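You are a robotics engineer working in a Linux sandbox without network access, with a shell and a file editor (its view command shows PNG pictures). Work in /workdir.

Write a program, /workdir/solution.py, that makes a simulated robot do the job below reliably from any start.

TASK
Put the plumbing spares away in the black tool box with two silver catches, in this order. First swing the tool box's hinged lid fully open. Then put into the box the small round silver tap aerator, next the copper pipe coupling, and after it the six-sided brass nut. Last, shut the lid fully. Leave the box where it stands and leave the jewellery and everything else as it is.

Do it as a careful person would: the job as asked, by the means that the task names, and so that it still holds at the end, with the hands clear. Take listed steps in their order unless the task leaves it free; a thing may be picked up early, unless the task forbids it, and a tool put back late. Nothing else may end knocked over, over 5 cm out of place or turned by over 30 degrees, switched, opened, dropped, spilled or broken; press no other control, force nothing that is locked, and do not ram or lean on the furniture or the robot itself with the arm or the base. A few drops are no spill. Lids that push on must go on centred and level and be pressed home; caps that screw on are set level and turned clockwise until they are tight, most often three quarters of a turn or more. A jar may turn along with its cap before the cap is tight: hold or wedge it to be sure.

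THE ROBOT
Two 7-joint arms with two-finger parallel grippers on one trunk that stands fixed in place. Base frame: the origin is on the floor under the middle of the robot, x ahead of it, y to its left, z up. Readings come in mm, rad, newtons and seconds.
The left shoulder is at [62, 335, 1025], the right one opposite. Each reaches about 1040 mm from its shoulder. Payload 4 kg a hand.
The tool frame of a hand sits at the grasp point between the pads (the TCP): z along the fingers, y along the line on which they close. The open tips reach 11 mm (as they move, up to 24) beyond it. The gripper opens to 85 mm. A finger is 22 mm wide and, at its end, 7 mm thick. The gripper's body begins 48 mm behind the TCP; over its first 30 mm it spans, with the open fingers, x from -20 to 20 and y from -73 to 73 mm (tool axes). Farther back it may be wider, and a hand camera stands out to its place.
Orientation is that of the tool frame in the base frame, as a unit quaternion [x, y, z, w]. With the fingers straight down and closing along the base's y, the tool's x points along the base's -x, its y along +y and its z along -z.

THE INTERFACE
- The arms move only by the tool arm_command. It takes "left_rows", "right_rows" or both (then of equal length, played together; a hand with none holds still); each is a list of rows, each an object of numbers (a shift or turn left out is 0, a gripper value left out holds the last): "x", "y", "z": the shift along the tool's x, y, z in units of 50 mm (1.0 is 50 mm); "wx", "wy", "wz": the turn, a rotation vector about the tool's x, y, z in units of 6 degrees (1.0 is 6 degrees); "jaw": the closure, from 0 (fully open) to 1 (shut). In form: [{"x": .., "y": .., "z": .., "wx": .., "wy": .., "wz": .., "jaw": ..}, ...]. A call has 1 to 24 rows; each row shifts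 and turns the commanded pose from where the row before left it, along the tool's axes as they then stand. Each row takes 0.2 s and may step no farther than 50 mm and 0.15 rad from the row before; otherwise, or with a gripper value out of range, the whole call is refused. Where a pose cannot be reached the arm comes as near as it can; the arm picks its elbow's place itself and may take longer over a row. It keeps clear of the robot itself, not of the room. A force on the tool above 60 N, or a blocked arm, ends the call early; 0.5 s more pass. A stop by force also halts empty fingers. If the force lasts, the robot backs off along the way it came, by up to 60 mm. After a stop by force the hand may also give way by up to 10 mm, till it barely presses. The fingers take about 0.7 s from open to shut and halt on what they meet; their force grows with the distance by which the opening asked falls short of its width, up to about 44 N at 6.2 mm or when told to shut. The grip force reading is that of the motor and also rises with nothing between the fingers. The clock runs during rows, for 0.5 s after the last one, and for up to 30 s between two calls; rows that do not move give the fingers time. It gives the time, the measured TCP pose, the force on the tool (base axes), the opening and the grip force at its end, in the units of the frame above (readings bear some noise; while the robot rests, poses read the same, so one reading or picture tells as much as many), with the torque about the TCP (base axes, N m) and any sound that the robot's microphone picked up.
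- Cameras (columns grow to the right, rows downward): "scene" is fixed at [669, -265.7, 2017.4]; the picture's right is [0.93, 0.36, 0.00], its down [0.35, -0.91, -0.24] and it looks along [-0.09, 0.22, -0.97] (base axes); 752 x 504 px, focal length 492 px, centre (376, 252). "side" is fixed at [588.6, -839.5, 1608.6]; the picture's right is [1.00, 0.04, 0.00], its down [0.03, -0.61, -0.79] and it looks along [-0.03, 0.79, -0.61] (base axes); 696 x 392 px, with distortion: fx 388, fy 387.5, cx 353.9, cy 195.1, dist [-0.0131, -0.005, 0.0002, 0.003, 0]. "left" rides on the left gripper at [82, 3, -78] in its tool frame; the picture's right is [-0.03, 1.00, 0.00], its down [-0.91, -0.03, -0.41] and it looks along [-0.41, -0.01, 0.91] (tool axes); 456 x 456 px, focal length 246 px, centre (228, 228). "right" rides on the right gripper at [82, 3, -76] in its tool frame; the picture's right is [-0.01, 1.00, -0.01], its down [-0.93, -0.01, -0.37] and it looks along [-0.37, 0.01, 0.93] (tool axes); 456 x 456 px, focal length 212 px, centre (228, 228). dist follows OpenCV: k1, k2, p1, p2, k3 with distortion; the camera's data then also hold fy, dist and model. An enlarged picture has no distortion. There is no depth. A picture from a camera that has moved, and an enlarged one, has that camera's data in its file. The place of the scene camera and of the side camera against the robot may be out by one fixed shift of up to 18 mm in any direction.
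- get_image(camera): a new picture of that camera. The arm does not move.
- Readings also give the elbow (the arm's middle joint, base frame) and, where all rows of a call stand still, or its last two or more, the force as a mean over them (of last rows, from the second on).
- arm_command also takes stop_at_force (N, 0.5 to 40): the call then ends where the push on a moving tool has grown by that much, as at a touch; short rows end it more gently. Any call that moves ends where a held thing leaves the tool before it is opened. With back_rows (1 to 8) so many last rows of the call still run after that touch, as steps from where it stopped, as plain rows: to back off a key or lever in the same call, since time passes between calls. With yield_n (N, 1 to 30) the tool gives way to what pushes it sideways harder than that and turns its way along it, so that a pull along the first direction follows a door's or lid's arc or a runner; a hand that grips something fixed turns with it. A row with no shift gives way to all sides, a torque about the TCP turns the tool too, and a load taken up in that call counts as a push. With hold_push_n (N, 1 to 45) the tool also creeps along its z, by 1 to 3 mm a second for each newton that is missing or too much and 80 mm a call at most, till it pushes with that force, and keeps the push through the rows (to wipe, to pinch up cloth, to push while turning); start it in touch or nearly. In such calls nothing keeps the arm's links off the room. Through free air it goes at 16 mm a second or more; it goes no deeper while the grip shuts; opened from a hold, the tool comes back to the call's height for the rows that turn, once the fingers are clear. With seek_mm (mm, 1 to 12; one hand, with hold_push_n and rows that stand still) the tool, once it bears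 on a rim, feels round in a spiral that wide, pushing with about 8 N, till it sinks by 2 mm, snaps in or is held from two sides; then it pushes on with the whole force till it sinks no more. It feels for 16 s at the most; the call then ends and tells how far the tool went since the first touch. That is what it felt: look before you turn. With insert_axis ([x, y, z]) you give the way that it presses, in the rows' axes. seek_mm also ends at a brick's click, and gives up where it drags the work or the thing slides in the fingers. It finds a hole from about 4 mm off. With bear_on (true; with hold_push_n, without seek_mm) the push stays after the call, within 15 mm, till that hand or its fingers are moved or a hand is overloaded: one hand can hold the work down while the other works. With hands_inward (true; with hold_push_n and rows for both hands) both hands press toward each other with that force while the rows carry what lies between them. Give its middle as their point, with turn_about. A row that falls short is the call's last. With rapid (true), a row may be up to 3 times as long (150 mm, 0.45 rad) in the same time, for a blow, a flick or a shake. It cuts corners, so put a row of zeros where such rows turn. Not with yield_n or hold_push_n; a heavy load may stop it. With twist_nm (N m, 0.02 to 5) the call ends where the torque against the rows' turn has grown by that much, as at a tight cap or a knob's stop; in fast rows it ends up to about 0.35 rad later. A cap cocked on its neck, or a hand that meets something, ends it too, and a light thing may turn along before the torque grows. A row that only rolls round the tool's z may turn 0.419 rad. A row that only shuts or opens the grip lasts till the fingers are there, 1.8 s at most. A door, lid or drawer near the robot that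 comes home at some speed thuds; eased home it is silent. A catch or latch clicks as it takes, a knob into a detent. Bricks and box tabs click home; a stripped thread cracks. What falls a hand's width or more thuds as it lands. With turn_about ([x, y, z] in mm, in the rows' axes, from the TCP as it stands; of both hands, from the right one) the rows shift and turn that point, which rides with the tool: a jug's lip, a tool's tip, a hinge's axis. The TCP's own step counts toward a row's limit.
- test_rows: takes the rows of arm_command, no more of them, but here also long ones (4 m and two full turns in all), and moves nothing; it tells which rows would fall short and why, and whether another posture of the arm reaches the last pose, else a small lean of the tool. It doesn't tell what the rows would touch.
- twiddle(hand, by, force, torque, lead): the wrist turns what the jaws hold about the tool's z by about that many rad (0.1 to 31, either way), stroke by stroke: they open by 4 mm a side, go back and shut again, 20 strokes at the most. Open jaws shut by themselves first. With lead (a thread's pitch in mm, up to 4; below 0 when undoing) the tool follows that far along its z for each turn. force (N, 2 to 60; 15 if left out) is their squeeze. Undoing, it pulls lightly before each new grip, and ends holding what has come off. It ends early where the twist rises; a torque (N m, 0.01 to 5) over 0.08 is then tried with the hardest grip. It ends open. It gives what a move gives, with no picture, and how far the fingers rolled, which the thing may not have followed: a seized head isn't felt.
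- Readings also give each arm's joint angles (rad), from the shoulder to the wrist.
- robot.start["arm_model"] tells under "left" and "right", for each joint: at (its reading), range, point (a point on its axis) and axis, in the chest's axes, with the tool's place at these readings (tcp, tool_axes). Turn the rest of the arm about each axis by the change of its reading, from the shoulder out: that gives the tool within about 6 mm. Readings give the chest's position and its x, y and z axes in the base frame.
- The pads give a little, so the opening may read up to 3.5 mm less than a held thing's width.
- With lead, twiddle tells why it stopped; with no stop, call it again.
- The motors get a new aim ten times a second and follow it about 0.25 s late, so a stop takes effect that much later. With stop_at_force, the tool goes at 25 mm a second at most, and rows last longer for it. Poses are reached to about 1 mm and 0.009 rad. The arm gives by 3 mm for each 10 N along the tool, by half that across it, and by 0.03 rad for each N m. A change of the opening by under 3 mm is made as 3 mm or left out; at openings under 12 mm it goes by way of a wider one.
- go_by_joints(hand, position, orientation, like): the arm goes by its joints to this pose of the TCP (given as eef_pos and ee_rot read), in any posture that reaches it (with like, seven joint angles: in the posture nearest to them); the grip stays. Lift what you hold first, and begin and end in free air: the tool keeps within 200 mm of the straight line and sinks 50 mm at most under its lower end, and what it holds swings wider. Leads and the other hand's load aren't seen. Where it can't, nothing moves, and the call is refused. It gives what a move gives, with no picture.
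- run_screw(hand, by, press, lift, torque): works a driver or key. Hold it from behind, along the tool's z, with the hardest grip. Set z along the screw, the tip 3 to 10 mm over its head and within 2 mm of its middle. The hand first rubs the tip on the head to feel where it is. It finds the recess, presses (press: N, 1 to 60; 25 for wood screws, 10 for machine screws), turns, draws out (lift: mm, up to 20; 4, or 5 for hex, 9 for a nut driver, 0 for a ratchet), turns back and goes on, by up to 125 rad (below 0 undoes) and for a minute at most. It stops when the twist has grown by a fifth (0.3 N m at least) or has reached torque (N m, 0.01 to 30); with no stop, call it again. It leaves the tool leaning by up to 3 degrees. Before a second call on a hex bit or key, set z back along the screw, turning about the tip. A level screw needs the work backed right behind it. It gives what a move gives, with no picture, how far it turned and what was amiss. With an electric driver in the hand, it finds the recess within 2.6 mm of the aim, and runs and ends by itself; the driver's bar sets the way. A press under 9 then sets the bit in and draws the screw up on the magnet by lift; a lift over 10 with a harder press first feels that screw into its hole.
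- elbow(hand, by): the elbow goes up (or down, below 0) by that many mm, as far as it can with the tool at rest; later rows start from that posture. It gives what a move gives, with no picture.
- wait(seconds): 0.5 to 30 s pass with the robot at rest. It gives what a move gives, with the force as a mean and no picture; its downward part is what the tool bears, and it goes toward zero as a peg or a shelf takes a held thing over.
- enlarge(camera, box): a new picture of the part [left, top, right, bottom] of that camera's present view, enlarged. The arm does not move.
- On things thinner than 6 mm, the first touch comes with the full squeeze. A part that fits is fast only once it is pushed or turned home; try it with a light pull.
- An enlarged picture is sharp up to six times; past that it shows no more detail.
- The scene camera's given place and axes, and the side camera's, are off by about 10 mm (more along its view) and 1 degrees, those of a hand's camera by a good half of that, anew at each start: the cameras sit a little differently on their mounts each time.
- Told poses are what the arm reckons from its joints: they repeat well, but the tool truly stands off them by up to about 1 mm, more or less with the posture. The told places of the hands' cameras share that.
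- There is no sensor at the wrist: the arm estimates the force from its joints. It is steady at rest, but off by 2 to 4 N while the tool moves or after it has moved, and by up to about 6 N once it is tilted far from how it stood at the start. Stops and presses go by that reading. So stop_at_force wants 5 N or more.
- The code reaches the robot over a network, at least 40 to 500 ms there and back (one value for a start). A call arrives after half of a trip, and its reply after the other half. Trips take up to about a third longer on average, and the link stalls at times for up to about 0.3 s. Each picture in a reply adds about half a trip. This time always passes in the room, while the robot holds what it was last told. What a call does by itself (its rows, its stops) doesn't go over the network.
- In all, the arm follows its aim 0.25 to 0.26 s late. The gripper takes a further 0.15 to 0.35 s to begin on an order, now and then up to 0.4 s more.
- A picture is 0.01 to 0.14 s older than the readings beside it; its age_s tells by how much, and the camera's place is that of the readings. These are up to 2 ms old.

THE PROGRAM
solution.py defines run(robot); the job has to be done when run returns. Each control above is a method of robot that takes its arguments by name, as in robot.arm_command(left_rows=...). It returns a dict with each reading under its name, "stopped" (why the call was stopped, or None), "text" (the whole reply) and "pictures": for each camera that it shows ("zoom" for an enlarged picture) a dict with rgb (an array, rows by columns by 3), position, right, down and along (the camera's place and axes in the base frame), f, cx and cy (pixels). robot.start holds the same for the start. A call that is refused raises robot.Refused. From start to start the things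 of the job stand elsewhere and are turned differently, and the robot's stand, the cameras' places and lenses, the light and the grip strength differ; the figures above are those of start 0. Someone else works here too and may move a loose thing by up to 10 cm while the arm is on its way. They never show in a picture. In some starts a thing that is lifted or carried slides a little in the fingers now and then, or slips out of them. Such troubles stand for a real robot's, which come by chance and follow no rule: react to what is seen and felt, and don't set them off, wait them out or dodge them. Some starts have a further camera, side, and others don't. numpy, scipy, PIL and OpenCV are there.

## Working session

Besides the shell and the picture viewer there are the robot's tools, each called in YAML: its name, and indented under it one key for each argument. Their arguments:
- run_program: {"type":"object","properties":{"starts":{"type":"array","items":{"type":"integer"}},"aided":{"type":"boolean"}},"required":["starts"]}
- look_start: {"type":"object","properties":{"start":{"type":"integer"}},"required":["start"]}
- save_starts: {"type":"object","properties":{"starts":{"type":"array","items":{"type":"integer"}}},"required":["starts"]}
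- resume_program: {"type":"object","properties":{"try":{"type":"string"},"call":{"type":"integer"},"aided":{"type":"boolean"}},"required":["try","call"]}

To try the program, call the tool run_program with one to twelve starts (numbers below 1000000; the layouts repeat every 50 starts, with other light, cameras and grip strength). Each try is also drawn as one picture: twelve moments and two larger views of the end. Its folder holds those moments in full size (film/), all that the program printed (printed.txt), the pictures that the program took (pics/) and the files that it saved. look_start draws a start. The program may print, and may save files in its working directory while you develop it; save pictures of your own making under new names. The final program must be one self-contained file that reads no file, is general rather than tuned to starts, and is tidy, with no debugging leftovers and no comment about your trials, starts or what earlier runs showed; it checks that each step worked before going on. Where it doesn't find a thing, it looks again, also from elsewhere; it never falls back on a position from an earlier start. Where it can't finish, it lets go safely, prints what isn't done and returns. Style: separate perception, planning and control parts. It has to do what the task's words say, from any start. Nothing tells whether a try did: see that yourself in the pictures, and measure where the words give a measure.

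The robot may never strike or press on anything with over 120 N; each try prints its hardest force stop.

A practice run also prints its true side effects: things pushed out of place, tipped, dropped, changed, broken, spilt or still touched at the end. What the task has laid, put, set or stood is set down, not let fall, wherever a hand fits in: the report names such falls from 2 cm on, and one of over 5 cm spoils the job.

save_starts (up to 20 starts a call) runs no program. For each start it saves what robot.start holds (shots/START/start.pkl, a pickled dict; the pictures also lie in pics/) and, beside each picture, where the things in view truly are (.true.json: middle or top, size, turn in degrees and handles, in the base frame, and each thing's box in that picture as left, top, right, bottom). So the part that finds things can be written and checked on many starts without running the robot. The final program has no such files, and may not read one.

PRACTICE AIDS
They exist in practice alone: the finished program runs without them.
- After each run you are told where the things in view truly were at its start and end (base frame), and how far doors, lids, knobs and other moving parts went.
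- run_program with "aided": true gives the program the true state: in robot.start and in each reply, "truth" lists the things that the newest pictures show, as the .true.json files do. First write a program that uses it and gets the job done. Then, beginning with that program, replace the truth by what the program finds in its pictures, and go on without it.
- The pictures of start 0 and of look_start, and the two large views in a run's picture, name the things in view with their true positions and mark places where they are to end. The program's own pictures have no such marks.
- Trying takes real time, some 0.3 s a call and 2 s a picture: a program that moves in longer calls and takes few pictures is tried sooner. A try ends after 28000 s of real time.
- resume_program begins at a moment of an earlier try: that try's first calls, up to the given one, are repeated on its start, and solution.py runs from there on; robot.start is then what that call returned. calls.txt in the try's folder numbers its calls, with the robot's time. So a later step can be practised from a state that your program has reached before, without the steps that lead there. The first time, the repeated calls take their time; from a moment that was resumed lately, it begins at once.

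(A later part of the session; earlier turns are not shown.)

```bash
cd /workdir && cat src/a_geometry.py src/b_things.py src/c1_views.py
```

```text
import functools
import itertools
import math
from collections import namedtuple

import cv2
import numpy as np
from scipy import ndimage, optimize, stats
from scipy.spatial.transform import Rotation

# ----------------------------------------------------------------------------
# Geometry
# ----------------------------------------------------------------------------

EYE = np.eye(3)
AHEAD, LEFT, UP = EYE
SIDES = ("left", "right")
rad = math.radians


class Trouble(Exception):
    """A step of the job could not be done."""


def unit(v):
    v = np.asarray(v, float)
    return v / math.sqrt(v @ v)


def cross(a, b):
    return np.array([a[1] * b[2] - a[2] * b[1], a[2] * b[0] - a[0] * b[2], a[0] * b[1] - a[1] * b[0]])


def norm(v):
    return float(np.linalg.norm(v))


def angle_between(a, b, period=2 * math.pi):
    return abs((a - b + period / 2) % period - period / 2)


def turn(vector):
    """Rotation matrix of a rotation vector."""
    return cv2.Rodrigues(np.asarray(vector, float))[0]


def turn_vector(matrix):
    return cv2.Rodrigues(np.ascontiguousarray(matrix))[0].ravel()


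def heading(yaw, dip=0.0):
    """Unit vector with this compass angle that points below the level by dip."""
    return np.array([math.cos(yaw) * math.cos(dip), math.sin(yaw) * math.cos(dip), -math.sin(dip)])


def axes_zx(z, x):
    """Axes with this z, and x as near as can be to the one given."""
    z = unit(z)
    x = unit(x - z * (x @ z))
    return np.column_stack([x, cross(z, x), z])


def axes_zy(z, y):
    return axes_zx(z, cross(y, z))


class Pose(namedtuple("Pose", "p R")):
    """A place in mm and a matrix whose columns are the axes."""

    def world(self, local):
        return np.asarray(local) @ self.R.T + self.p

    def local(self, world):
        return (np.asarray(world) - self.p) @ self.R

    def shifted(self, by):
        return Pose(self.p + by, self.R)

    def turned(self, vector, about):
        T = turn(vector)
        return Pose(about + T @ (self.p - about), T @ self.R)

    def then(self, other):
        return Pose(self.world(other.p), self.R @ other.R)

    def inverse(self):
        return Pose(-self.p @ self.R, self.R.T)


def placing(local, world, R):
    """The pose with axes R that has its point `local` at `world`."""
    return Pose(world - R @ np.asarray(local, float), R)


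def sample(corners, mm=40.0, angle=0.13):
    """Poses along straight legs through the corners, without the first corner."""
    poses = []
    for a, b in zip(corners, corners[1:]):
        swing = turn_vector(a.R.T @ b.R)
        n = max(1, math.ceil(max(norm(b.p - a.p) / mm, norm(swing) / angle) - 1e-6))
        poses += [Pose(a.p + (b.p - a.p) * i / n, a.R @ turn(swing * i / n)) for i in range(1, n)] + [b]
    return poses


class Block(namedtuple("Block", "name pose half")):
    """A cuboid: its middle, its axes and its half sizes."""

    def corners(self):
        return self.pose.world(np.array(list(itertools.product((-1, 1), repeat=3))) * self.half)

    def distance(self, points):
        d = np.abs(self.pose.local(points)) - self.half
        return np.linalg.norm(np.maximum(d, 0), axis=-1) + np.minimum(d.max(axis=-1), 0)


def block(name, pose, low, high):
    low, high = np.array(low, float), np.array(high, float)
    return Block(name, Pose(pose.world((low + high) / 2), pose.R), (high - low) / 2)


# ----------------------------------------------------------------------------
# The things of the job
# ----------------------------------------------------------------------------


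class ToolBox:
    """The tool box. Its origin is the middle of the hinge, x points to the catches, y runs along the hinge."""

    HINGE_HEIGHT = 124.0
    REAR, FRONT, END = 2.0, 211.0, 199.0
    MIDDLE = (REAR + FRONT) / 2
    SEAM, LID_TOP = -1.0, 54.0
    HANDLE_TOP, HANDLE_WIDTH, HANDLE_END = 73.0, 22.5, 83.0
    WALL, FLOOR = 8.0, 4.0
    AJAR, OPEN = rad(2.3), rad(105)

    def __init__(self, x, y, yaw, worktop):
        self.centre, self.yaw, self.worktop = np.array([x, y]), yaw, worktop
        self.front, self.along = heading(yaw), heading(yaw + math.pi / 2)
        hinge = np.array([x, y, worktop + self.HINGE_HEIGHT]) - self.front * self.MIDDLE
        self.pose = Pose(hinge, np.column_stack([self.front, self.along, UP]))

    def lid(self, angle):
        return self.pose.turned(-self.along * angle, self.pose.p)

    def ground_plan(self, margin=0.0):
        return block("box", self.pose, (self.REAR - margin, -self.END - margin, -self.HINGE_HEIGHT), (self.FRONT + margin, self.END + margin, 0))

    def covers(self, xy, margin=0.0):
        return self.ground_plan(margin).distance([*xy, self.worktop + 60]) < 0

    def blocks(self, angle):
        """The walls, the catches, the lid and its handle, with the rounded corners left off."""
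        rear, front, end, foot, wall, cut = self.REAR, self.FRONT, self.END, -self.HINGE_HEIGHT, self.WALL, 11.0
        lid, top, grip = self.lid(angle), self.LID_TOP, self.HANDLE_WIDTH / 2
        return [block("box", self.pose, (rear, cut - end, foot), (rear + wall, end - cut, 0)),
                block("box", self.pose, (front - wall, cut - end, foot), (front, end - cut, 0)),
                block("box", self.pose, (rear + cut, -end, foot), (front - cut, wall - end, 0)),
                block("box", self.pose, (rear + cut, end - wall, foot), (front - cut, end, 0)),
                block("box", self.pose, (front, 88, -55), (front + 7, 138, -4)),
                block("box", self.pose, (front, -138, -55), (front + 7, -88, -4)),
                block("lid", lid, (rear, cut - end, 0), (front, end - cut, top)),
                block("lid", lid, (rear + cut, 1 - end, 0), (front - cut, end - 1, top)),
                block("lid", lid, (front, -35, 0), (front + 6, 35, 10)),
                block("handle", lid, (self.MIDDLE - grip, -self.HANDLE_END, top), (self.MIDDLE + grip, self.HANDLE_END, self.HANDLE_TOP))]


Spare = namedtuple("Spare", "name metal height look_height outlines corners")
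SPARES = (Spare("tap aerator", "silver", 20.0, 19.0, ((25, 25, 0.6), (26, 20, 0.7)), 0),
          Spare("copper coupling", "copper", 18.0, 9.0, ((39, 17, 1.0), (44, 17, 1.0)), 0),
          Spare("brass nut", "brass", 13.0, 11.0, ((28, 26, 1.0), (28, 14, 0.4)), 6))


# ----------------------------------------------------------------------------
# Perception: pictures and cameras
# ----------------------------------------------------------------------------


def blur(image, sigma):
    return cv2.GaussianBlur(np.asarray(image, np.float32), (0, 0), sigma)


def disc(radius):
    return cv2.getStructuringElement(cv2.MORPH_ELLIPSE, (2 * round(radius) + 1,) * 2)


def grow(mask, radius):
    return cv2.dilate(mask.astype(np.uint8), disc(radius)) > 0


def shrink(mask, radius):
    return cv2.erode(mask.astype(np.uint8), disc(radius)) > 0


class Grid:
    """A level raster over the worktop; its rows run along x and its columns along y."""

    def __init__(self, low, high, step):
        self.low, self.step = np.array(low, float), step
        self.xy = np.stack(np.meshgrid(*(np.arange(a, b, step) for a, b in zip(low, high)), indexing="ij"), axis=-1)
        self.shape = self.xy.shape[:2]

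    def at(self, z):
        return np.dstack([self.xy, np.broadcast_to(z, self.shape)]).astype(np.float32)

    def place(self, index):
        return self.low + np.asarray(index) * self.step

    def index(self, xy):
        return (np.asarray(xy) - self.low) / self.step

    def cells(self, places):
        return tuple(np.clip(self.index(places).round().astype(int), 0, np.subtract(self.shape, 1)).T)


class Camera:
    """A camera, with the correction that turns its told pose into its true one."""

    def __init__(self, name):
        self.name, self.error = name, np.zeros(6)
        self.cast, self.cast_weight = np.zeros(3), 0
        self.spread = np.array([12, 12, 22, 0.018, 0.018, 0.018]) * (0.5 if name in SIDES else 1)

    def correct(self, told, error=None):
        error = (self.error if error is None else error) * self.spread
        return told.then(Pose(error[:3], turn(error[3:])))


class View:
    """One picture. `balls` are the parts of the robot that may hide things in it."""

    def __init__(self, camera, picture, balls):
        self.camera, self.rgb = camera, np.ascontiguousarray(picture["rgb"])
        self.told = Pose(np.array(picture["position"], float), axes_zx(picture["along"], np.array(picture["right"], float)))
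        self.focal = np.array([picture["f"], picture.get("fy", picture["f"])], np.float32)
        self.centre = np.array([picture["cx"], picture["cy"]], np.float32) - 0.5
        self.bend = picture.get("dist")
        self.clear = np.ones(self.rgb.shape[:2], np.uint8)
        ring = np.array([heading(a) for a in np.arange(12) * math.pi / 6])
        for *middle, radius in balls:
            sight = middle - self.told.p
            rim = middle + ring @ axes_zx(sight, self.told.R[:, 0]).T * (radius * 1.1 + 0.03 * norm(sight))
            if self.told.local(rim)[:, 2].min() > 4:
                cv2.fillConvexPoly(self.clear, self.project(rim).astype(np.int32), 0)

    @property
    def pose(self):
        return self.camera.correct(self.told)

    def project(self, points):
        local = self.pose.local(points).astype(np.float32)
        flat = local[..., :2] / np.maximum(local[..., 2:], 1.0)
        if self.bend is not None:
            r2 = np.minimum((flat * flat).sum(axis=-1, keepdims=True), 2.0)
            flat = flat * (1 + r2 * (self.bend[0] + r2 * self.bend[1]))
        return (self.centre + self.focal * flat).astype(np.float32)

    def window(self, points):
        """The part of the picture that holds these points, as [left, top, right, bottom], or None if that is little."""
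        pixels = np.clip(self.project(points), 0, self.clear.shape[::-1])
        return [int(v) for v in (*pixels.min(axis=0), *pixels.max(axis=0))] if np.ptp(pixels, axis=0).min() > 40 else None

    def warp(self, points, *images):
        """What the images show at this two-dimensional array of points, and where they show anything."""
        pixels = self.project(points)
        shown = [cv2.remap(image, pixels, None, cv2.INTER_LINEAR, borderMode=cv2.BORDER_REPLICATE) for image in images]
        return *shown, cv2.remap(self.clear, pixels, None, cv2.INTER_NEAREST) > 0

    def tone(self):
        """Logarithmic brightness, in which a contrast is the same in light and in shade."""
        return np.log(self.rgb.mean(axis=2, dtype=np.float32) + 8)


WORK_AREA = ((380, -620), (1080, 720))


class Speckle:
    """The grain of the worktop as one view shows it, laid flat."""

    GRID = Grid(*WORK_AREA, 2.0)

    def __init__(self, view, z):
        self.view, self.z = view, z
        tone, self.seen = view.warp(self.GRID.at(z), view.tone)
        grain = blur(tone, 0.8) - blur(tone, 2.5)
        self.grain = grain / np.sqrt(blur(grain * grain, 4) + 1e-5) * self.seen

    def matches(self, other, reach, half=16):
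        """Pairs of sight lines, each in its camera's frame, that meet the same patch of grain."""
        both, pairs = shrink(self.seen & other.seen, half / 2), []
        span = round(reach / self.GRID.step)
        padded = np.pad(other.grain, span)
        for i, j in itertools.product(*(range(half, n - half, 24) for n in self.GRID.shape)):
            if both[i, j]:
                fit = cv2.matchTemplate(padded[i - half:i + half + 2 * span, j - half:j + half + 2 * span],
                                        self.grain[i - half:i + half, j - half:j + half], cv2.TM_CCORR_NORMED)
                peak = lone_peak(fit)
                if peak is not None:
                    pairs.append([[*self.GRID.place((i, j)), self.z], [*self.GRID.place(peak - span + (i, j)), self.z]])
        pairs = np.reshape(pairs, (-1, 2, 3))
        return self.view.pose.local(pairs[:, 0]), other.view.pose.local(pairs[:, 1])


def lone_peak(fit):
    """The place of a clear and sharp maximum, finer than a cell, or None."""
    i, j = np.unravel_index(fit.argmax(), fit.shape)
    if fit[i, j] < 0.4 or not (2 < i < fit.shape[0] - 3 and 2 < j < fit.shape[1] - 3):
        return None
    rest = fit.copy()
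    rest[i - 2:i + 3, j - 2:j + 3] = 0
    if rest.max() > 0.7 * fit[i, j]:
        return None
    return np.array([k + (a - c) / (2 * (a - 2 * b + c)) for k, (a, b, c) in ((i, fit[i - 1:i + 2, j]), (j, fit[i, j - 1:j + 2]))])


def calibrate(views, z, doubt):
    """Corrects the cameras so that all views agree on the worktop's grain; returns its height, known as z within `doubt`, or None."""
    cameras = list({view.camera: None for view in views})

    def misfit(x, links):
        poses = {view: view.camera.correct(view.told, x[1:].reshape(-1, 6)[cameras.index(view.camera)]) for view in views}
        gaps = []
        for pair, sights in links:
            rays = [sight @ poses[view].R.T for view, sight in zip(pair, sights)]
            a, b = (poses[view].p + ray * (x[0] - poses[view].p[2]) / ray[:, 2:] for view, ray in zip(pair, rays))
            gaps.append((a - b)[:, :2].ravel())
        return np.concatenate(gaps)

    x = np.r_[z, np.ravel([camera.error for camera in cameras])]
    for reach in (44, 12):
        links = []
        for a, b in itertools.combinations([Speckle(view, x[0]) for view in views], 2):
            fixed = not {a.view.camera.name, b.view.camera.name} <= set(SIDES)
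            links.append(((a.view, b.view), a.matches(b, reach * (2 if fixed else 1))))
        if sum(len(sights[0]) for _, sights in links) < 60:
            return None
        weight = 1.0
        for scale in (10, 4, 2, 1, 1):
            x = optimize.least_squares(lambda x: np.r_[misfit(x, links) * weight * 0.6, (x[0] - z) / doubt, x[1:]], x, max_nfev=4).x
            weight = 1 / (1 + (misfit(x, links) / scale / 2) ** 2)
        for camera, error in zip(cameras, x[1:].reshape(-1, 6)):
            camera.error = error
    return float(x[0])
```

```bash
cd /workdir && cat src/c2_box.py src/c3_worktop.py
```

```text
# ----------------------------------------------------------------------------
# Perception: the tool box
# ----------------------------------------------------------------------------


def contrast(tone, step):
    """The edges and spots of a picture with this many mm to a cell, the strong ones damped."""
    return np.tanh((blur(tone, 1.5 / step) - blur(tone, 6 / step)) / 0.03)


def mean_contrast(views, points, step):
    total, count = np.zeros(points.shape[:2], np.float32), np.zeros(points.shape[:2], np.float32)
    for view in views:
        tone, seen = view.warp(points, view.tone)
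        total += contrast(tone, step) * seen
        count += seen
    return total / (count + 0.3), count > 0


class Pattern:
    """The look of a face of the box, drawn from rectangles (x0, x1, y0, y1, tone) about the face's middle."""

    GRID = Grid((-225, -225), (226, 226), 1.5)

    def __init__(self, height, *rectangles):
        self.height = height
        x, y = np.moveaxis(self.GRID.xy, 2, 0)

        def between(v, low, high):
            return np.clip(np.minimum(v - low, high - v) / self.GRID.step + 0.5, 0, 1)

        tone = sum(shade * between(x, x0, x1) * between(y, y0, y1) for x0, x1, y0, y1, shade in rectangles)
        self.image = contrast(tone, self.GRID.step)
        marked = np.abs(self.image) > 0.15
        self.points, self.weights = self.GRID.xy[marked], self.image[marked] / (self.image[marked] ** 2).sum()

    def search(self, views, worktop, grid, yaws):
        """The (x, y, yaw) at which the pattern fits best."""
        found, _ = mean_contrast(views, grid.at(worktop + ToolBox.HINGE_HEIGHT + self.height), grid.step)
        offsets = Grid((-225, -225), (226, 226), grid.step).xy
        best = []
        for yaw in yaws:
            cells = self.GRID.index(offsets @ turn([0, 0, yaw])[:2, :2]).astype(np.float32)
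            kernel = cv2.remap(self.image, cells[..., 1], cells[..., 0], cv2.INTER_LINEAR)
            fit = cv2.filter2D(found, -1, kernel, borderType=cv2.BORDER_CONSTANT)
            best.append((fit.max(), *grid.xy.reshape(-1, 2)[fit.argmax()], yaw))
        return np.array(max(best)[1:])

    def refine(self, views, worktop, guess, angle=0.0):
        """The exact (x, y, yaw) near the guess, and how well the pattern fits there (about 0 to 1) if it is raised by a small angle."""
        grid = Grid(guess[:2] - 250, guess[:2] + 250, self.GRID.step)
        rise = angle * ((grid.xy - guess[:2]) @ heading(guess[2])[:2] + ToolBox.MIDDLE)
        found, seen = mean_contrast(views, grid.at(worktop + ToolBox.HINGE_HEIGHT + self.height + rise), grid.step)
        points = self.points - [angle * self.height, 0]

        def under(image, x):
            cells = grid.index(points @ turn([0, 0, x[2]])[:2, :2].T + x[:2])
            return ndimage.map_coordinates(image, cells.T, order=1)

        simplex = guess + np.vstack([np.zeros(3), np.diag([2, 2, 0.015])])
        best = optimize.minimize(lambda x: -under(found, x) @ self.weights, guess, method="Nelder-Mead",
                                 options={"initial_simplex": simplex, "maxfev": 90})
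        share = under(seen.astype(np.float32), best.x).mean()
        return best.x, -best.fun / max(share, 0.3)


SCUFFS = ((-83, 173.5, 5), (-66, 1.5, 6), (-27.5, 16, 7), (3, -114, 10), (-43.5, -184, 3), (70, 122, 12), (72, -76.5, 4.5))
LID_TOP = Pattern(ToolBox.LID_TOP + 2, (-65.5, 63.5, 99.5, 180, -0.13), (-65, 64, -181.5, -100, -0.08), (-63, 62, -179.5, -102, 0.08),
                  (-97, 97, -195, 195, 0.02), (-93, 93, -191, 191, -0.02),
                  *[(x - 3.5, x + 3.5, y - half, y + half, 0.22) for x, y, half in SCUFFS])
RIM = Pattern(-2.0, (-103.5, 103.5, -199.5, 199.5, 0.4), (-100, 100, -196, 196, -0.8), (102, 108, 89, 137, 0.8), (102, 108, -137, -89, 0.8))


def find_box(views, worktop, pattern, near, angles):
    """The (fit, angle, box) that suits this pattern best, anywhere or near where the box was."""
    if near is None:
        grid, yaws = Grid(*WORK_AREA, 3.0), np.radians(np.arange(0, 360, 2))
    else:
        grid, yaws = Grid(near.centre - 360, near.centre + 360, 3.0), near.yaw + np.radians(np.arange(-30, 31, 2))
    guesses = [pattern.search(views, worktop, grid, yaws)] + ([] if near is None else [np.array([*near.centre, near.yaw])])
    fits = [(*pattern.refine(views, worktop, guess, angle), angle) for guess in guesses for angle in angles]
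    place, fit, angle = max(fits, key=lambda f: f[1] - f[2])
    return fit, angle, ToolBox(*place, worktop)


def lid_angle(views, box):
    """How far the raised lid stands open."""
    def fit(angle):
        lid, total = box.lid(angle), 0.0
        for pattern, outward in ((LID_TOP, 1), (RIM, -1)):
            facing = [view for view in views if outward * unit(lid.local(view.pose.p) - [box.MIDDLE, 0, 0])[2] > 0.2]
            points = lid.world(pattern.GRID.at(max(pattern.height, 0)) + [box.MIDDLE, 0, 0])
            total += (mean_contrast(facing, points, pattern.GRID.step)[0] * pattern.image).sum()
        return total

    return max(np.radians(np.arange(75, 111, 1.5)), key=fit)


def observe_box(views, worktop, near=None):
    """The box and the angle of its lid; the box is None if the views don't show it."""
    down_fit, angle, down = find_box(views, worktop, LID_TOP, near, (0.0, ToolBox.AJAR))
    up_fit, _, up = find_box(views, worktop, RIM, near, (0.0,))
    if up_fit > max(0.3, 0.7 * down_fit):
        return up, lid_angle(views, up)
    return (down, angle) if down_fit > 0.38 else (None, 0.0)


# ----------------------------------------------------------------------------
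# Perception: what stands on the worktop
# ----------------------------------------------------------------------------


def tints(rgb):
    """Brightness, red against green and blue against green, all as logarithms."""
    logs = np.log(rgb + 8)
    return np.dstack([np.log(rgb.mean(axis=2) + 8), logs[..., 0] - logs[..., 1], logs[..., 2] - logs[..., 1]])


def shadow(blocks, eye, grid, z):
    """The cells of a grid at height z that the blocks hide from the eye."""
    hidden = np.zeros(grid.shape, np.uint8)
    for b in blocks:
        rays = b.corners() - eye
        cells = grid.index(eye[:2] + rays[:, :2] * (z - eye[2]) / np.minimum(rays[:, 2:], -10))
        cv2.fillConvexPoly(hidden, cv2.convexHull(cells[:, ::-1].round().astype(np.int32)), 1)
    return hidden > 0


def without_lines(grain):
    """The grain where it has no direction of its own, since straight edges agree between views by chance."""
    di, dj = np.gradient(grain)
    ii, jj, ij = blur(di * di, 3), blur(dj * dj, 3), blur(di * dj, 3)
    return grain * (np.hypot(ii - jj, 2 * ij) < 0.62 * (ii + jj))


def large_patches(mask, cells):
    _, labels, sizes, _ = cv2.connectedComponentsWithStats(mask.astype(np.uint8))
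    return mask & (sizes[:, cv2.CC_STAT_AREA] > cells)[labels]


class Clutter:
    """How high things may stand on each cell of the worktop: every sight line to its bare grain passes above them."""

    GRID = Speckle.GRID
    LEVELS = np.array([5, 14, 24, 36, 55, 85, 115, 145, 180, 215], np.float32)

    def __init__(self, z):
        self.z, self.speckles, self.front_edge = z, [], None
        self.heights = np.full(self.GRID.shape, self.LEVELS[-1])
        self.bare = np.zeros(self.GRID.shape, bool)

    def add(self, views, blocks):
        """Takes in new views, in which the blocks stand on the worktop."""
        for view in views:
            new = Speckle(view, self.z)
            new.seen &= ~shadow(blocks, view.pose.p, self.GRID, self.z)
            new.grain = without_lines(new.grain) * new.seen
            new.agreement = np.zeros(self.GRID.shape, np.float32)
            for old in self.speckles:
                agreement = blur(new.grain * old.grain, 4.5)
                new.agreement, old.agreement = np.maximum(new.agreement, agreement), np.maximum(old.agreement, agreement)
            self.speckles.append(new)
        for speckle in self.speckles:
            bare = self._bare(speckle)
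            self.bare |= bare
            self._carve(bare, speckle.view.pose.p)
        columns = self.bare.any(axis=0)
        slope, offset = stats.siegelslopes(self.bare.argmax(axis=0)[columns][::4], np.flatnonzero(columns)[::4])
        self.front_edge = self.GRID.low[0] + self.GRID.step * (offset + slope * np.arange(len(columns)))
        self.heights[self.GRID.xy[..., 0] < self.front_edge + 30] = 0

    def _bare(self, speckle):
        view = speckle.view
        tint = tints(blur(view.warp(self.GRID.at(self.z), view.rgb)[0], 1.0))
        sure = large_patches(shrink(speckle.seen & (speckle.agreement > 0.3), 3), 300)
        if not sure.any():
            return sure
        usual = np.median(tint[sure], axis=0)
        if sure.sum() > view.camera.cast_weight:
            view.camera.cast, view.camera.cast_weight = usual * [0, 1, 1], sure.sum()
        grey = speckle.seen & (tint[..., 0] < usual[0] + 0.9) & (np.abs(tint - usual)[..., 1:].max(axis=2) < 0.17)
        sure = large_patches(sure & shrink(grey, 2), 300)
        off = tint - cv2.blur(tint * sure[..., None], (31, 31)) / (cv2.blur(sure.astype(np.float32), (31, 31))[..., None] + 1e-6)
        plain = grey & (off[..., 0] < 0.4) & (off[..., 0] > -1.0) & (np.abs(off[..., 1:]).max(axis=2) < 0.12)
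        for _ in range(7):
            sure = grow(sure, 2) & plain
        return sure

    def _carve(self, bare, eye):
        i, j = self.GRID.index(eye[:2])
        for height in self.LEVELS[:-1][self.LEVELS[:-1] < eye[2] - self.z - 60]:
            k = 1 - height / (eye[2] - self.z)
            passed = cv2.warpAffine(bare.astype(np.float32), np.array([[k, 0, j * (1 - k)], [0, k, i * (1 - k)]]), bare.shape[::-1])
            self.heights[passed > 0.5] = np.minimum(self.heights[passed > 0.5], height)

    def bare_share(self, xy):
        """How much bare worktop has been seen around a place."""
        ring = np.array([xy + heading(a)[:2] * r for a in np.arange(0, 6.28, 0.3) for r in (26, 34)])
        return self.bare[self.GRID.cells(ring)].mean()

    def is_behind_edge(self, xy, by):
        return xy[0] > self.front_edge[self.GRID.cells(xy)[1]] + by

    def leave_out(self, blocks):
        """Forgets what stands on the ground plans of these blocks, which are known by themselves."""
        self.heights[shadow(blocks, UP * 1e7, self.GRID, self.z)] = 0

    def relief(self):
        """The clutter as an obstacle. Narrow things count as low."""
        heights = self.heights.copy()
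        standing = heights > self.LEVELS[0]
        for breadth, tallest in ((8, 0), (24, 24), (50, 55)):
            narrow = ~grow(shrink(standing, breadth / 2 / self.GRID.step), breadth * 0.75 / self.GRID.step)
            heights[narrow] = np.minimum(heights[narrow], tallest)
        return Relief(self.GRID, self.z, self.LEVELS, heights)


class Relief:
    """An obstacle made of upright columns."""

    def __init__(self, grid, z, levels, heights):
        def depth(mask):
            return cv2.distanceTransform(mask.astype(np.uint8), cv2.DIST_L2, 5).clip(0, 1000) * grid.step

        self.grid, self.tops, self.heights = grid, z + levels[1:], heights
        self.gaps = np.dstack([depth(heights <= level) - depth(heights > level) for level in levels[:-1]])

    def distance(self, points):
        beside, above = self.gaps[self.grid.cells(points[:, :2])], points[:, 2:] - self.tops
        return np.where(np.minimum(beside, above) > 0, np.hypot(beside, above), np.maximum(beside, above)).min(axis=1)


# ----------------------------------------------------------------------------
# Perception: the spares
# ----------------------------------------------------------------------------


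class Sighting(namedtuple("Sighting", "xy floor yaw length width score eye")):
    """A thing seen from `eye` to lie at the height `floor`, and how much it looks like the spare that was sought."""

    @property
    def is_round(self):
        return self.width > 0.72 * self.length

    def lies_like(self, other):
        return norm(self.xy - other.xy) < 10 and (self.is_round or angle_between(self.yaw, other.yaw, math.pi) < rad(12))


def ramp(value, zero, one):
    return np.clip((value - zero) / (one - zero), 0, 1)


def metal_likeness(metal, tint, step):
    """How much each cell looks like this metal, and how much it stands out from the worktop at all."""
    tone, red, blue = np.moveaxis(tint, 2, 0)
    shine = tone - cv2.morphologyEx(tone, cv2.MORPH_OPEN, np.ones((round(34 / step),) * 2, np.uint8))
    warmth = red - blue
    hue = red / np.maximum(warmth, 0.05)
    if metal == "silver":
        like = ramp(shine, 0, 1.3) * greyness(blur(tint, 2 / step))
    elif metal == "copper":
        like = ramp(warmth, 0, 1.0) * ramp(hue, 0.25, 0.38)
    else:
        like = ramp(warmth, 0, 0.8) * ramp(hue, 0.5, 0.38) * ramp(hue, -0.05, 0.1) * ramp(shine, -0.5, 1.0)
    return like, np.maximum(ramp(np.maximum(np.abs(red), np.abs(blue)), 0.15, 0.3), ramp(shine, 0.4, 1.2))


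def greyness(tint):
    warmth = tint[..., 1] - tint[..., 2]
    return ramp(warmth, -0.09, -0.04) * ramp(warmth, 0.36, 0.24) * ramp(tint[..., 1], -0.12, -0.06)


def bright_discs(tint, step, diameter):
    """How much of the edge of a bright grey disc lies round each cell."""
    def tone_at(offset):
        shift = np.array([[1, 0, -offset[1] / step], [0, 1, -offset[0] / step]])
        return cv2.warpAffine(tone, shift, tone.shape[::-1], borderMode=cv2.BORDER_REPLICATE)

    tone = np.ascontiguousarray(tint[..., 0])
    spokes = [heading(a) for a in np.arange(16) * math.pi / 8]
    edge = sum(np.tanh((tone_at(spoke * (diameter / 2 - 1.5)) - tone_at(spoke * (diameter / 2 + 2.5))) / 0.3) for spoke in spokes) / len(spokes)
    return blur(edge, 0.8 / step) * greyness(blur(tint, 6 / step))


def sight(view, spare, grid, floor, blocks):
    """The things in a view that could be this spare, lying at the height `floor`."""
    z = floor + spare.look_height
    rgb, seen = view.warp(grid.at(z), view.rgb)
    seen &= ~shadow(blocks, view.pose.p, grid, z)
    tint = tints(blur(rgb, 0.8 / grid.step)) - np.float32(view.camera.cast)
    found = list(blobs(spare, tint, seen, grid, floor, view.pose.p))
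    if spare.metal == "silver":
        diameter = spare.outlines[0][0]
        fit = bright_discs(tint, grid.step, diameter) * seen
        for cell in np.argwhere((fit > 0.55) & (fit == cv2.dilate(fit, disc(3)))):
            found.append(Sighting(grid.place(cell), floor, 0.0, diameter, diameter, (fit[tuple(cell)] - 0.5) / 0.45, view.pose.p))
    found.sort(key=lambda s: -s.score)
    return [s for k, s in enumerate(found) if s.score > 0.1 and all(norm(s.xy - t.xy) > 12 for t in found[:k])]


def blobs(spare, tint, seen, grid, floor, eye):
    """Sightings of all patches that have the spare's colour and roughly its area."""
    like, foreign = metal_likeness(spare.metal, tint, grid.step)
    like = cv2.morphologyEx(like.astype(np.float32), cv2.MORPH_CLOSE, disc(3 / grid.step))
    foreign[~seen] = 1
    for level in (0.25, 0.4, 0.55, 0.7):
        mask = grow(shrink((like > level) & seen, 1), 1).astype(np.uint8)
        for outline in cv2.findContours(mask, cv2.RETR_EXTERNAL, cv2.CHAIN_APPROX_NONE)[0]:
            hull = cv2.convexHull(outline)
            if 150 < cv2.contourArea(hull) * grid.step ** 2 < 1300:
                j, i, w, h = cv2.boundingRect(hull)
                rim = round(10 / grid.step)
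                window = np.s_[max(i - rim, 0):i + h + rim, max(j - rim, 0):j + w + rim]
                blob = cv2.fillConvexPoly(np.zeros_like(mask), hull, 1)[window] > 0
                around = grow(blob, 9 / grid.step) & ~grow(blob, 4 / grid.step)
                strength = like[window][blob].mean()
                alike = ramp(like[window], 0.4 * strength, 0.8 * strength)
                if spare.metal == "silver":
                    alike = np.maximum(alike, ramp(tint[window][..., 0] - tint[window][blob, 0].mean(), -0.45, -0.15))
                apart = 1 - np.maximum(foreign[window], alike)[around].mean()
                shape = measure(spare, grid.xy[window][blob], grid.step, floor, eye)
                yield shape._replace(score=shape.score * ramp(apart, 0.45, 0.95) * min(1.0, 2 * strength))


def measure(spare, places, step, floor, eye):
    """The middle, turn and size of a blob, and how well its size suits the spare."""
    middle = places.mean(axis=0)
    offsets = (places - middle) @ [1, 1j]
    yaw = np.angle((offsets ** 2).sum()) / 2
    aligned = offsets * np.exp(-1j * yaw)
    flank = (middle - eye[:2]) @ [1, 1j] * np.exp(-1j * yaw) * (spare.height - spare.look_height) / (eye[2] - floor)
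    length, width = np.ptp(aligned.real) + step / 2 - abs(flank.real), np.ptp(aligned.imag) + step / 2 - abs(flank.imag) / 2
    score = max(share * math.exp(-((length - a) / 8) ** 2 - ((width - b) / 6) ** 2) for a, b, share in spare.outlines)
    if spare.corners and width > 0.75 * length:
        yaw = np.angle((offsets ** spare.corners).sum()) / spare.corners
    return Sighting(middle, floor, yaw, length, width, score, eye)


def merge(sightings):
    """Groups sightings by place and sums the scores that each place has from different eyes. The best comes first."""
    groups = []
    for s in sorted(sightings, key=lambda s: -s.score):
        group = next((g for g in groups if norm(g[0].xy - s.xy) < 9), None)
        if group is None:
            groups.append([s])
        elif all(norm(s.eye - other.eye) > 30 for other in group):
            group.append(s)
    merged = [g[0]._replace(xy=np.average([s.xy for s in g], axis=0, weights=[s.score for s in g]), score=sum(s.score for s in g))
              for g in groups]
    return sorted(merged, key=lambda s: -s.score)
```

```bash
cd /workdir && cat src/c4_scene.py src/d_kin.py src/e_route.py
```

```text
# ----------------------------------------------------------------------------
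# Perception: the scene as a whole
# ----------------------------------------------------------------------------

BASE = Pose(np.zeros(3), EYE)
COUNTER_HEIGHT = 810.0
TRUNK = block("trunk", BASE, (-40, -40, 0), (40, 40, 2000))
OUT_OF_BOUNDS = block("bounds", BASE, (540, -2000, 0), (1500, WORK_AREA[0][1], 1240))


def spare_block(spare, sighting, margin=0.0):
    half = np.array([sighting.length / 2 + margin, sighting.width / 2 + margin, spare.height / 2])
    return Block(spare.name, Pose(np.array([*sighting.xy, sighting.floor + half[2]]), turn(UP * sighting.yaw)), half)


class Scene:
    """What is known so far of the worktop and of the things on it."""

    def __init__(self):
        self.cameras = {name: Camera(name) for name in ("scene", *SIDES)}
        self.worktop, self.clutter, self.relief = COUNTER_HEIGHT, None, None
        self.box, self.lid = None, 0.0
        self.spares = {}

    def surroundings(self):
        """The room without the tool box. Until the clutter is known, all the air that it might fill is kept out of."""
        top = self.worktop + (0 if self.relief else Clutter.LEVELS[-1] + 25)
        known = [spare_block(spare, sighting) for spare, sighting in self.spares.items()]
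        return Room([block("worktop", BASE, (WORK_AREA[0][0], -2000, 0), (1500, 2000, top)), TRUNK, OUT_OF_BOUNDS, *known], self.relief)

    def room(self):
        return self.surroundings().plus(self.box.blocks(self.lid) if self.box else [])

    def establish(self, views, felt_height=None):
        """Works out the cameras, the worktop, the box and the clutter from views of the whole worktop; tells whether it could."""
        height = calibrate(views, self.worktop, 50.0) if felt_height is None else calibrate(views, felt_height, 0.02)
        if height is None:
            return False
        self.worktop = height
        if not self.update_box(views):
            return False
        self.clutter = Clutter(self.worktop)
        self.take_in(views)
        return True

    def update_box(self, views):
        box, lid = observe_box(views, self.worktop, self.box)
        if box:
            self.box, self.lid = box, lid
        return box is not None

    def take_in(self, views):
        """Carves the clutter with these views, and leaves the things of the job out of it."""
        if views:
            self.clutter.add(views, self.box.blocks(self.lid))
        self.clutter.leave_out([self.box.ground_plan(8), *(spare_block(*item, margin=10) for item in self.spares.items())])
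        self.relief = self.clutter.relief()

    def note(self, spare, sighting):
        self.spares[spare] = sighting
        self.take_in([])

    def is_in_box(self, spare):
        return spare in self.spares and self.box.covers(self.spares[spare].xy)

    def candidates(self, spare, views, near=None):
        """Where the views may show the spare, on the worktop or in the open box; the likeliest place first."""
        grid = Grid(*WORK_AREA, 1.5) if near is None else Grid(near - 60, near + 60, 0.75)
        found = []
        for s in merge([s for view in views for s in sight(view, spare, grid, self.worktop, self.box.blocks(self.lid))]):
            if self.box.covers(s.xy):
                found.append(s._replace(floor=self.worktop + self.box.FLOOR))
            else:
                found.append(s._replace(score=s.score * ramp(self.clutter.bare_share(s.xy), -0.1, 0.4)))
        return sorted((s for s in found if s.score > 0.15), key=lambda s: -s.score)


def stands_out(candidates):
    """Whether the first of the candidates is surely the spare."""
    scores = [s.score for s in candidates] + [0, 0]
    return scores[0] > 0.8 + 1.5 * scores[1]


# ----------------------------------------------------------------------------
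# Planning: the arms
# ----------------------------------------------------------------------------

WRIST_TO_TCP = 309.5
FINGER_HALF_WIDTH = 11.0
FINGER_THICKNESS = 7.0
FULL_OPENING = 85.0
CAMERA_PLACE = (82.0, 3.0, -77.0)
FULL_STRETCH = 0.988
LEAST_LEAN = 0.08
LINKS = ((5, 3, (44, 40, 38, 38, 39, 41, 44, 48, 53, 58, 62)), (3, 1, (56, 50, 48, 48, 48, 48, 50, 56, 62)))
JOINT_MARGIN = np.array([0.1, 0.1, 0.1, 0.12, 0.1, 0.04, 0.1])


def tip_reach(opening):
    """How far the finger tips stand beyond the TCP."""
    return float(np.interp(opening, [0, 20, 40, 60, 75, 85], [24.2, 24.0, 22.6, 19.2, 15.0, 11.0]))


@functools.lru_cache(64)
def finger_balls(opening):
    """Balls (x, y, z, radius in tool axes) that fill the ends of the fingers."""
    return np.array([(x, s * (opening / 2 + 3.5), tip_reach(opening) - back, 4)
                     for s in (-1, 1) for x in (-7.5, 0, 7.5) for back in (3.5, 11, 19, 27, 35)])


@functools.lru_cache(64)
def behind_the_fingers(opening):
    """Balls that fill the rest of the hand, its camera and the wrist."""
    knuckle = np.array([np.interp(opening, [0, 43, 85], [52, 58, 63]), np.interp(opening, [0, 85], [-62, -72])])
    root = np.array([opening / 2 + 18, tip_reach(opening) - 50])
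    balls = []
    for s in (-1, 1):
        balls += [(x, s * y, z, 11) for y, z in np.linspace(root, knuckle, 5) for x in (-9, 9)]
        balls += [(0, s * 14, -68, 21), (0, s * 42, -84, 22), (60, s * 22, -170, 28)]
    balls += [(0, 0, -100, 38), (0, 0, -130, 40), (86, 0, -104, 26), (60, 0, -128, 16), (-38, 0, -105, 25)]
    balls += [(0, 0, z, radius) for z, radius in ((-155, 42), (-180, 41), (-205, 38), (-230, 38), (-255, 40), (-280, 44), (-310, 47))]
    return np.array(balls, float)


def hand_balls(opening):
    return np.vstack([finger_balls(opening), behind_the_fingers(opening)])


def placed(balls, pose):
    return np.column_stack([pose.world(balls[:, :3]), balls[:, 3]])


class Chain:
    """Kinematics of one arm."""

    def __init__(self, model, chest):
        self.at = np.array(model["at"])
        self.low, self.high = np.array(model["range"]).T
        self.points = chest.world(np.array(model["point"]))
        self.axes = np.array([unit(a) for a in model["axis"]]) @ chest.R.T
        tool = np.array(model["tool_axes"])
        self.tool = chest.then(Pose(np.array(model["tcp"]), axes_zx(tool[2], tool[0])))
        self.shoulder = np.array([*self.points[0, :2], self.points[1, 2]])
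        self.upper = norm(self.points[3] - self.points[1])
        self.fore = norm(self.points[5] - self.points[3])
        shoulder_axis = self.forward(np.zeros(7))[2][1]
        self.facing = math.atan2(-shoulder_axis[0], shoulder_axis[1])

    def forward(self, q):
        """The tool's pose, and a point on each joint's axis and its direction."""
        R, t = EYE, np.zeros(3)
        points, axes = np.empty((7, 3)), np.empty((7, 3))
        for i, vector in enumerate(self.axes * (q - self.at)[:, None]):
            points[i] = R @ self.points[i] + t
            axes[i] = R @ self.axes[i]
            R = R @ cv2.Rodrigues(vector)[0]
            t = points[i] - R @ self.points[i]
        return Pose(R @ self.tool.p + t, R @ self.tool.R), points, axes

    def solve(self, goal, q, rounds=8):
        """The posture next to q that gives the goal, as the arm itself would pick it, or None."""
        for _ in range(rounds):
            pose, points, axes = self.forward(q)
            error = np.concatenate([(goal.p - pose.p) / 300, turn_vector(goal.R @ pose.R.T)])
            if np.abs(error).max() < 2e-3:
                return q
            J = np.vstack([cross(axes.T, (pose.p - points).T) / 300, axes.T])
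            step = J.T @ np.linalg.solve(J @ J.T + 2e-4 * np.eye(6), error)
            q = q + step / max(1.0, np.abs(step).max() / 0.4)
        return None

    def slack(self, q):
        """How far the joints are from the ends of their useful range."""
        return float((np.minimum(q - self.low, self.high - q) - JOINT_MARGIN).min())

    @staticmethod
    def is_upright(q):
        """Whether the upper arm leans out ahead with the elbow on top, from where the arm's choices can be foreseen."""
        return q[1] > LEAST_LEAN and abs(q[2]) < 1.6

    def stretch(self, goal):
        """Distance from the shoulder to the wrist, as a share of the greatest."""
        return norm(goal.p - goal.R[:, 2] * WRIST_TO_TCP - self.shoulder) / (self.upper + self.fore)

    def postures(self, goal):
        """The postures with the elbow straight up that give the goal."""
        span = goal.p - goal.R[:, 2] * WRIST_TO_TCP - self.shoulder
        bend = (span @ span - self.upper ** 2 - self.fore ** 2) / (2 * self.upper * self.fore)
        if not -0.8 < bend < 0.99:
            return []
        q = np.zeros(7)
        q[0] = self.facing - math.atan2(span[1], span[0])
        q[3] = math.acos(bend)
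        q[1] = math.atan2(norm(span[:2]), span[2]) - math.atan2(self.fore * math.sin(q[3]), self.upper + self.fore * bend)
        straight, _, axes = self.forward(q)
        basis = axes_zy(axes[4], axes[5])
        W = basis.T @ goal.R @ straight.R.T @ basis
        found = []
        for s in (1, -1):
            q[4:] = math.atan2(s * W[1, 2], s * W[0, 2]), s * math.acos(np.clip(W[2, 2], -1, 1)), math.atan2(s * W[2, 1], -s * W[2, 0])
            exact = self.solve(goal, q.copy()) if self.slack(q) > -0.1 else None
            if exact is not None and self.slack(exact) > 0 and self.is_upright(exact):
                found.append(exact)
        return found

    def raised(self, q):
        """The posture after the elbow is brought up with the tool at rest."""
        pose = self.forward(q)[0]
        for _ in range(40):
            after = self.solve(pose, q - np.sign(q[2]) * np.array([0.1, 0, 0.1, 0, 0, 0, 0]))
            if abs(q[2]) < 0.35 or after is None or self.slack(after) < min(0.0, self.slack(q)):
                break
            q = after
        return q

    def follow(self, poses, q):
        """The postures that the arm goes through along these poses, or None if it cannot."""
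        first = self.slack(q)
        postures = []
        for i, pose in enumerate(poses):
            least = min(0.0, first + 0.005 * (i - 1))
            after = self.solve(pose, q)
            if after is None or self.slack(after) < least or np.abs(after - q).max() > 0.9:
                return None
            if q[1] > LEAST_LEAN / 2 > after[1]:
                return None
            q = after
            postures.append(q)
        return postures

    def balls(self, q, hand):
        """Balls in the base frame that fill the hand and then the arm."""
        pose, points, _ = self.forward(q)
        links = [np.column_stack([np.linspace(points[a], points[b], len(radii) + 1)[1:], radii]) for a, b, radii in LINKS]
        return np.vstack([placed(hand, pose), *links])


class Room:
    """What an arm has to keep clear of: cuboids, the balls of the other arm, and the clutter.

    The clutter is drawn too large where it is hard to see, so close work may reach into it by `give`."""

    def __init__(self, blocks, clutter=None, give=0.0, other=None):
        self.blocks, self.clutter, self.give, self.other = list(blocks), clutter, give, other
        self.R = np.array([b.pose.R for b in self.blocks])
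        self.p = np.array([b.pose.p @ b.pose.R for b in self.blocks])[:, None]
        self.half = np.array([b.half for b in self.blocks])[:, None]

    def without(self, *names):
        return Room([b for b in self.blocks if b.name not in names], self.clutter, self.give, self.other)

    def plus(self, blocks):
        return Room(self.blocks + list(blocks), self.clutter, self.give, self.other)

    def giving(self, give):
        return Room(self.blocks, self.clutter, give, self.other)

    def beside(self, other):
        return Room(self.blocks, self.clutter, self.give, other[other[:, 3] > 5])

    def gaps(self, balls):
        """How far the balls are from what is known exactly, and from the clutter."""
        d = np.abs(balls[:, :3] @ self.R - self.p) - self.half
        outside = np.maximum(d, 0)
        exact = (np.sqrt((outside * outside).sum(axis=2)) + np.minimum(d.max(axis=2), 0) - balls[:, 3]).min()
        if self.other is not None:
            mine = balls[balls[:, 3] > 5]
            apart = np.linalg.norm(mine[:, None, :3] - self.other[:, :3], axis=2) - mine[:, 3:] - self.other[:, 3]
            exact = min(exact, apart.min() - 25)
        return np.array([exact, 1000.0 if self.clutter is None else (self.clutter.distance(balls[:, :3]) - balls[:, 3]).min()])

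    def clearance(self, balls):
        return float((self.gaps(balls) + [0, self.give]).min())


def way_out(pose, back, up):
    """The corners of a way that draws the hand back along its fingers and then lifts it."""
    drawn = pose.shifted(-pose.R[:, 2] * back)
    return [pose] + [drawn] * bool(back and up) + [drawn.shifted(UP * up)] * bool(up)


class Router:
    """Finds ways through free air for one arm, of the least `cost` where no plain way is open."""

    PLAIN_WAYS = 3

    def __init__(self, chain, hand, room, cost=len, margin=25.0):
        self.chain, self.hand, self.room, self.cost, self.margin = chain, hand, room, cost, margin

    def gaps(self, q):
        return self.room.gaps(self.chain.balls(q, self.hand)) + [0, self.room.give]

    def route(self, q, start, goal, accept, tries=None):
        """Poses that lead to the goal and end in a posture that `accept` takes, or None."""
        for poses in itertools.islice(self._candidates(q, start, goal), tries):
            postures = self.chain.follow(poses, q)
            if postures and self.chain.is_upright(postures[-1]) and self._is_free([q] + postures) and accept(postures[-1]):
                return poses
        return None

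    def _is_free(self, postures):
        first, last = self.gaps(postures[0]), self.gaps(postures[-1])
        for i, (a, b) in enumerate(zip(postures, postures[1:])):
            wanted = np.minimum(self.margin, np.minimum(first + 2 * i, last + 2 * (len(postures) - 2 - i)) - [1, 8])
            if (self.gaps(b) < wanted).any() or (self.gaps((a + b) / 2) < wanted).any():
                return False
        return last[0] > 0

    def _by_joints(self, postures):
        legs = [np.linspace(a, b, 1 + math.ceil(norm(b - a) / 0.2), endpoint=False) for a, b in zip(postures, postures[1:])]
        return [self.chain.forward(q)[0] for q in np.vstack(legs)[1:]]

    def _candidates(self, q, start, goal):
        rise = (goal.p - start.p) @ UP
        lifts = [(0, 0), (max(rise, 0), max(-rise, 0)), (max(rise, 0) + 40, max(-rise, 0) + 40),
                 (0, 80), (80, 0), (80, 80), (0, 180), (180, 0), (180, 80), (80, 180), (180, 180), (0, 300), (300, 0), (300, 300)]
        ways = [(way_out(start, back, a), way_out(goal, back, b)[::-1]) for back in (0, 90) for a, b in lifts]
        yield from (sample(head + tail) for head, tail in ways[:self.PLAIN_WAYS])
        detours, ends = [head + tail for head, tail in ways[self.PLAIN_WAYS:]], []
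        for head, tail in ways:
            raised = self.chain.follow([start] + sample(head), q)
            ends += [(head, raised[-1], posture, tail) for posture in self.chain.postures(tail[0]) if raised]
        detours += [head + self._by_joints([a, b]) + tail for head, a, b, tail in ends]
        yield from sorted(map(sample, detours), key=self.cost)
        yield from sorted(map(sample, self._by_chance(ends)), key=self.cost)

    def _by_chance(self, ends):
        """Ways through postures drawn at random in which the arm is folded up."""
        chance = np.random.default_rng(0)
        for i, (head, a, b, tail) in zip(range(80), itertools.cycle(ends)):
            vias = [p + chance.normal(size=7) * [0.2, 0, 0, 0, 0.3, 0.25, 0.1] * min(i / 20, 1.5) for p in (a, b)]
            for via in vias:
                via[1], via[3] = chance.uniform(0.15, 0.4), chance.uniform(0.7, 1.4)
            vias = [np.clip(p, self.chain.low + 0.2, self.chain.high - 0.2) for p in vias]
            yield head + self._by_joints([a, *(vias, vias[:1], vias[1:])[chance.integers(3)], b]) + tail


def exposure(scene, load, poses):
    """How much is risked if the load slips on this way: more the longer and higher it is, and most beyond the worktop's edge."""
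    places = [pose.world(load[:3]) for pose in poses]
    return sum(((z - scene.worktop) / 400) ** 2 + 2 * (not scene.clutter.is_behind_edge(xy, 0) and not scene.box.covers(xy)) for *xy, z in places)
```

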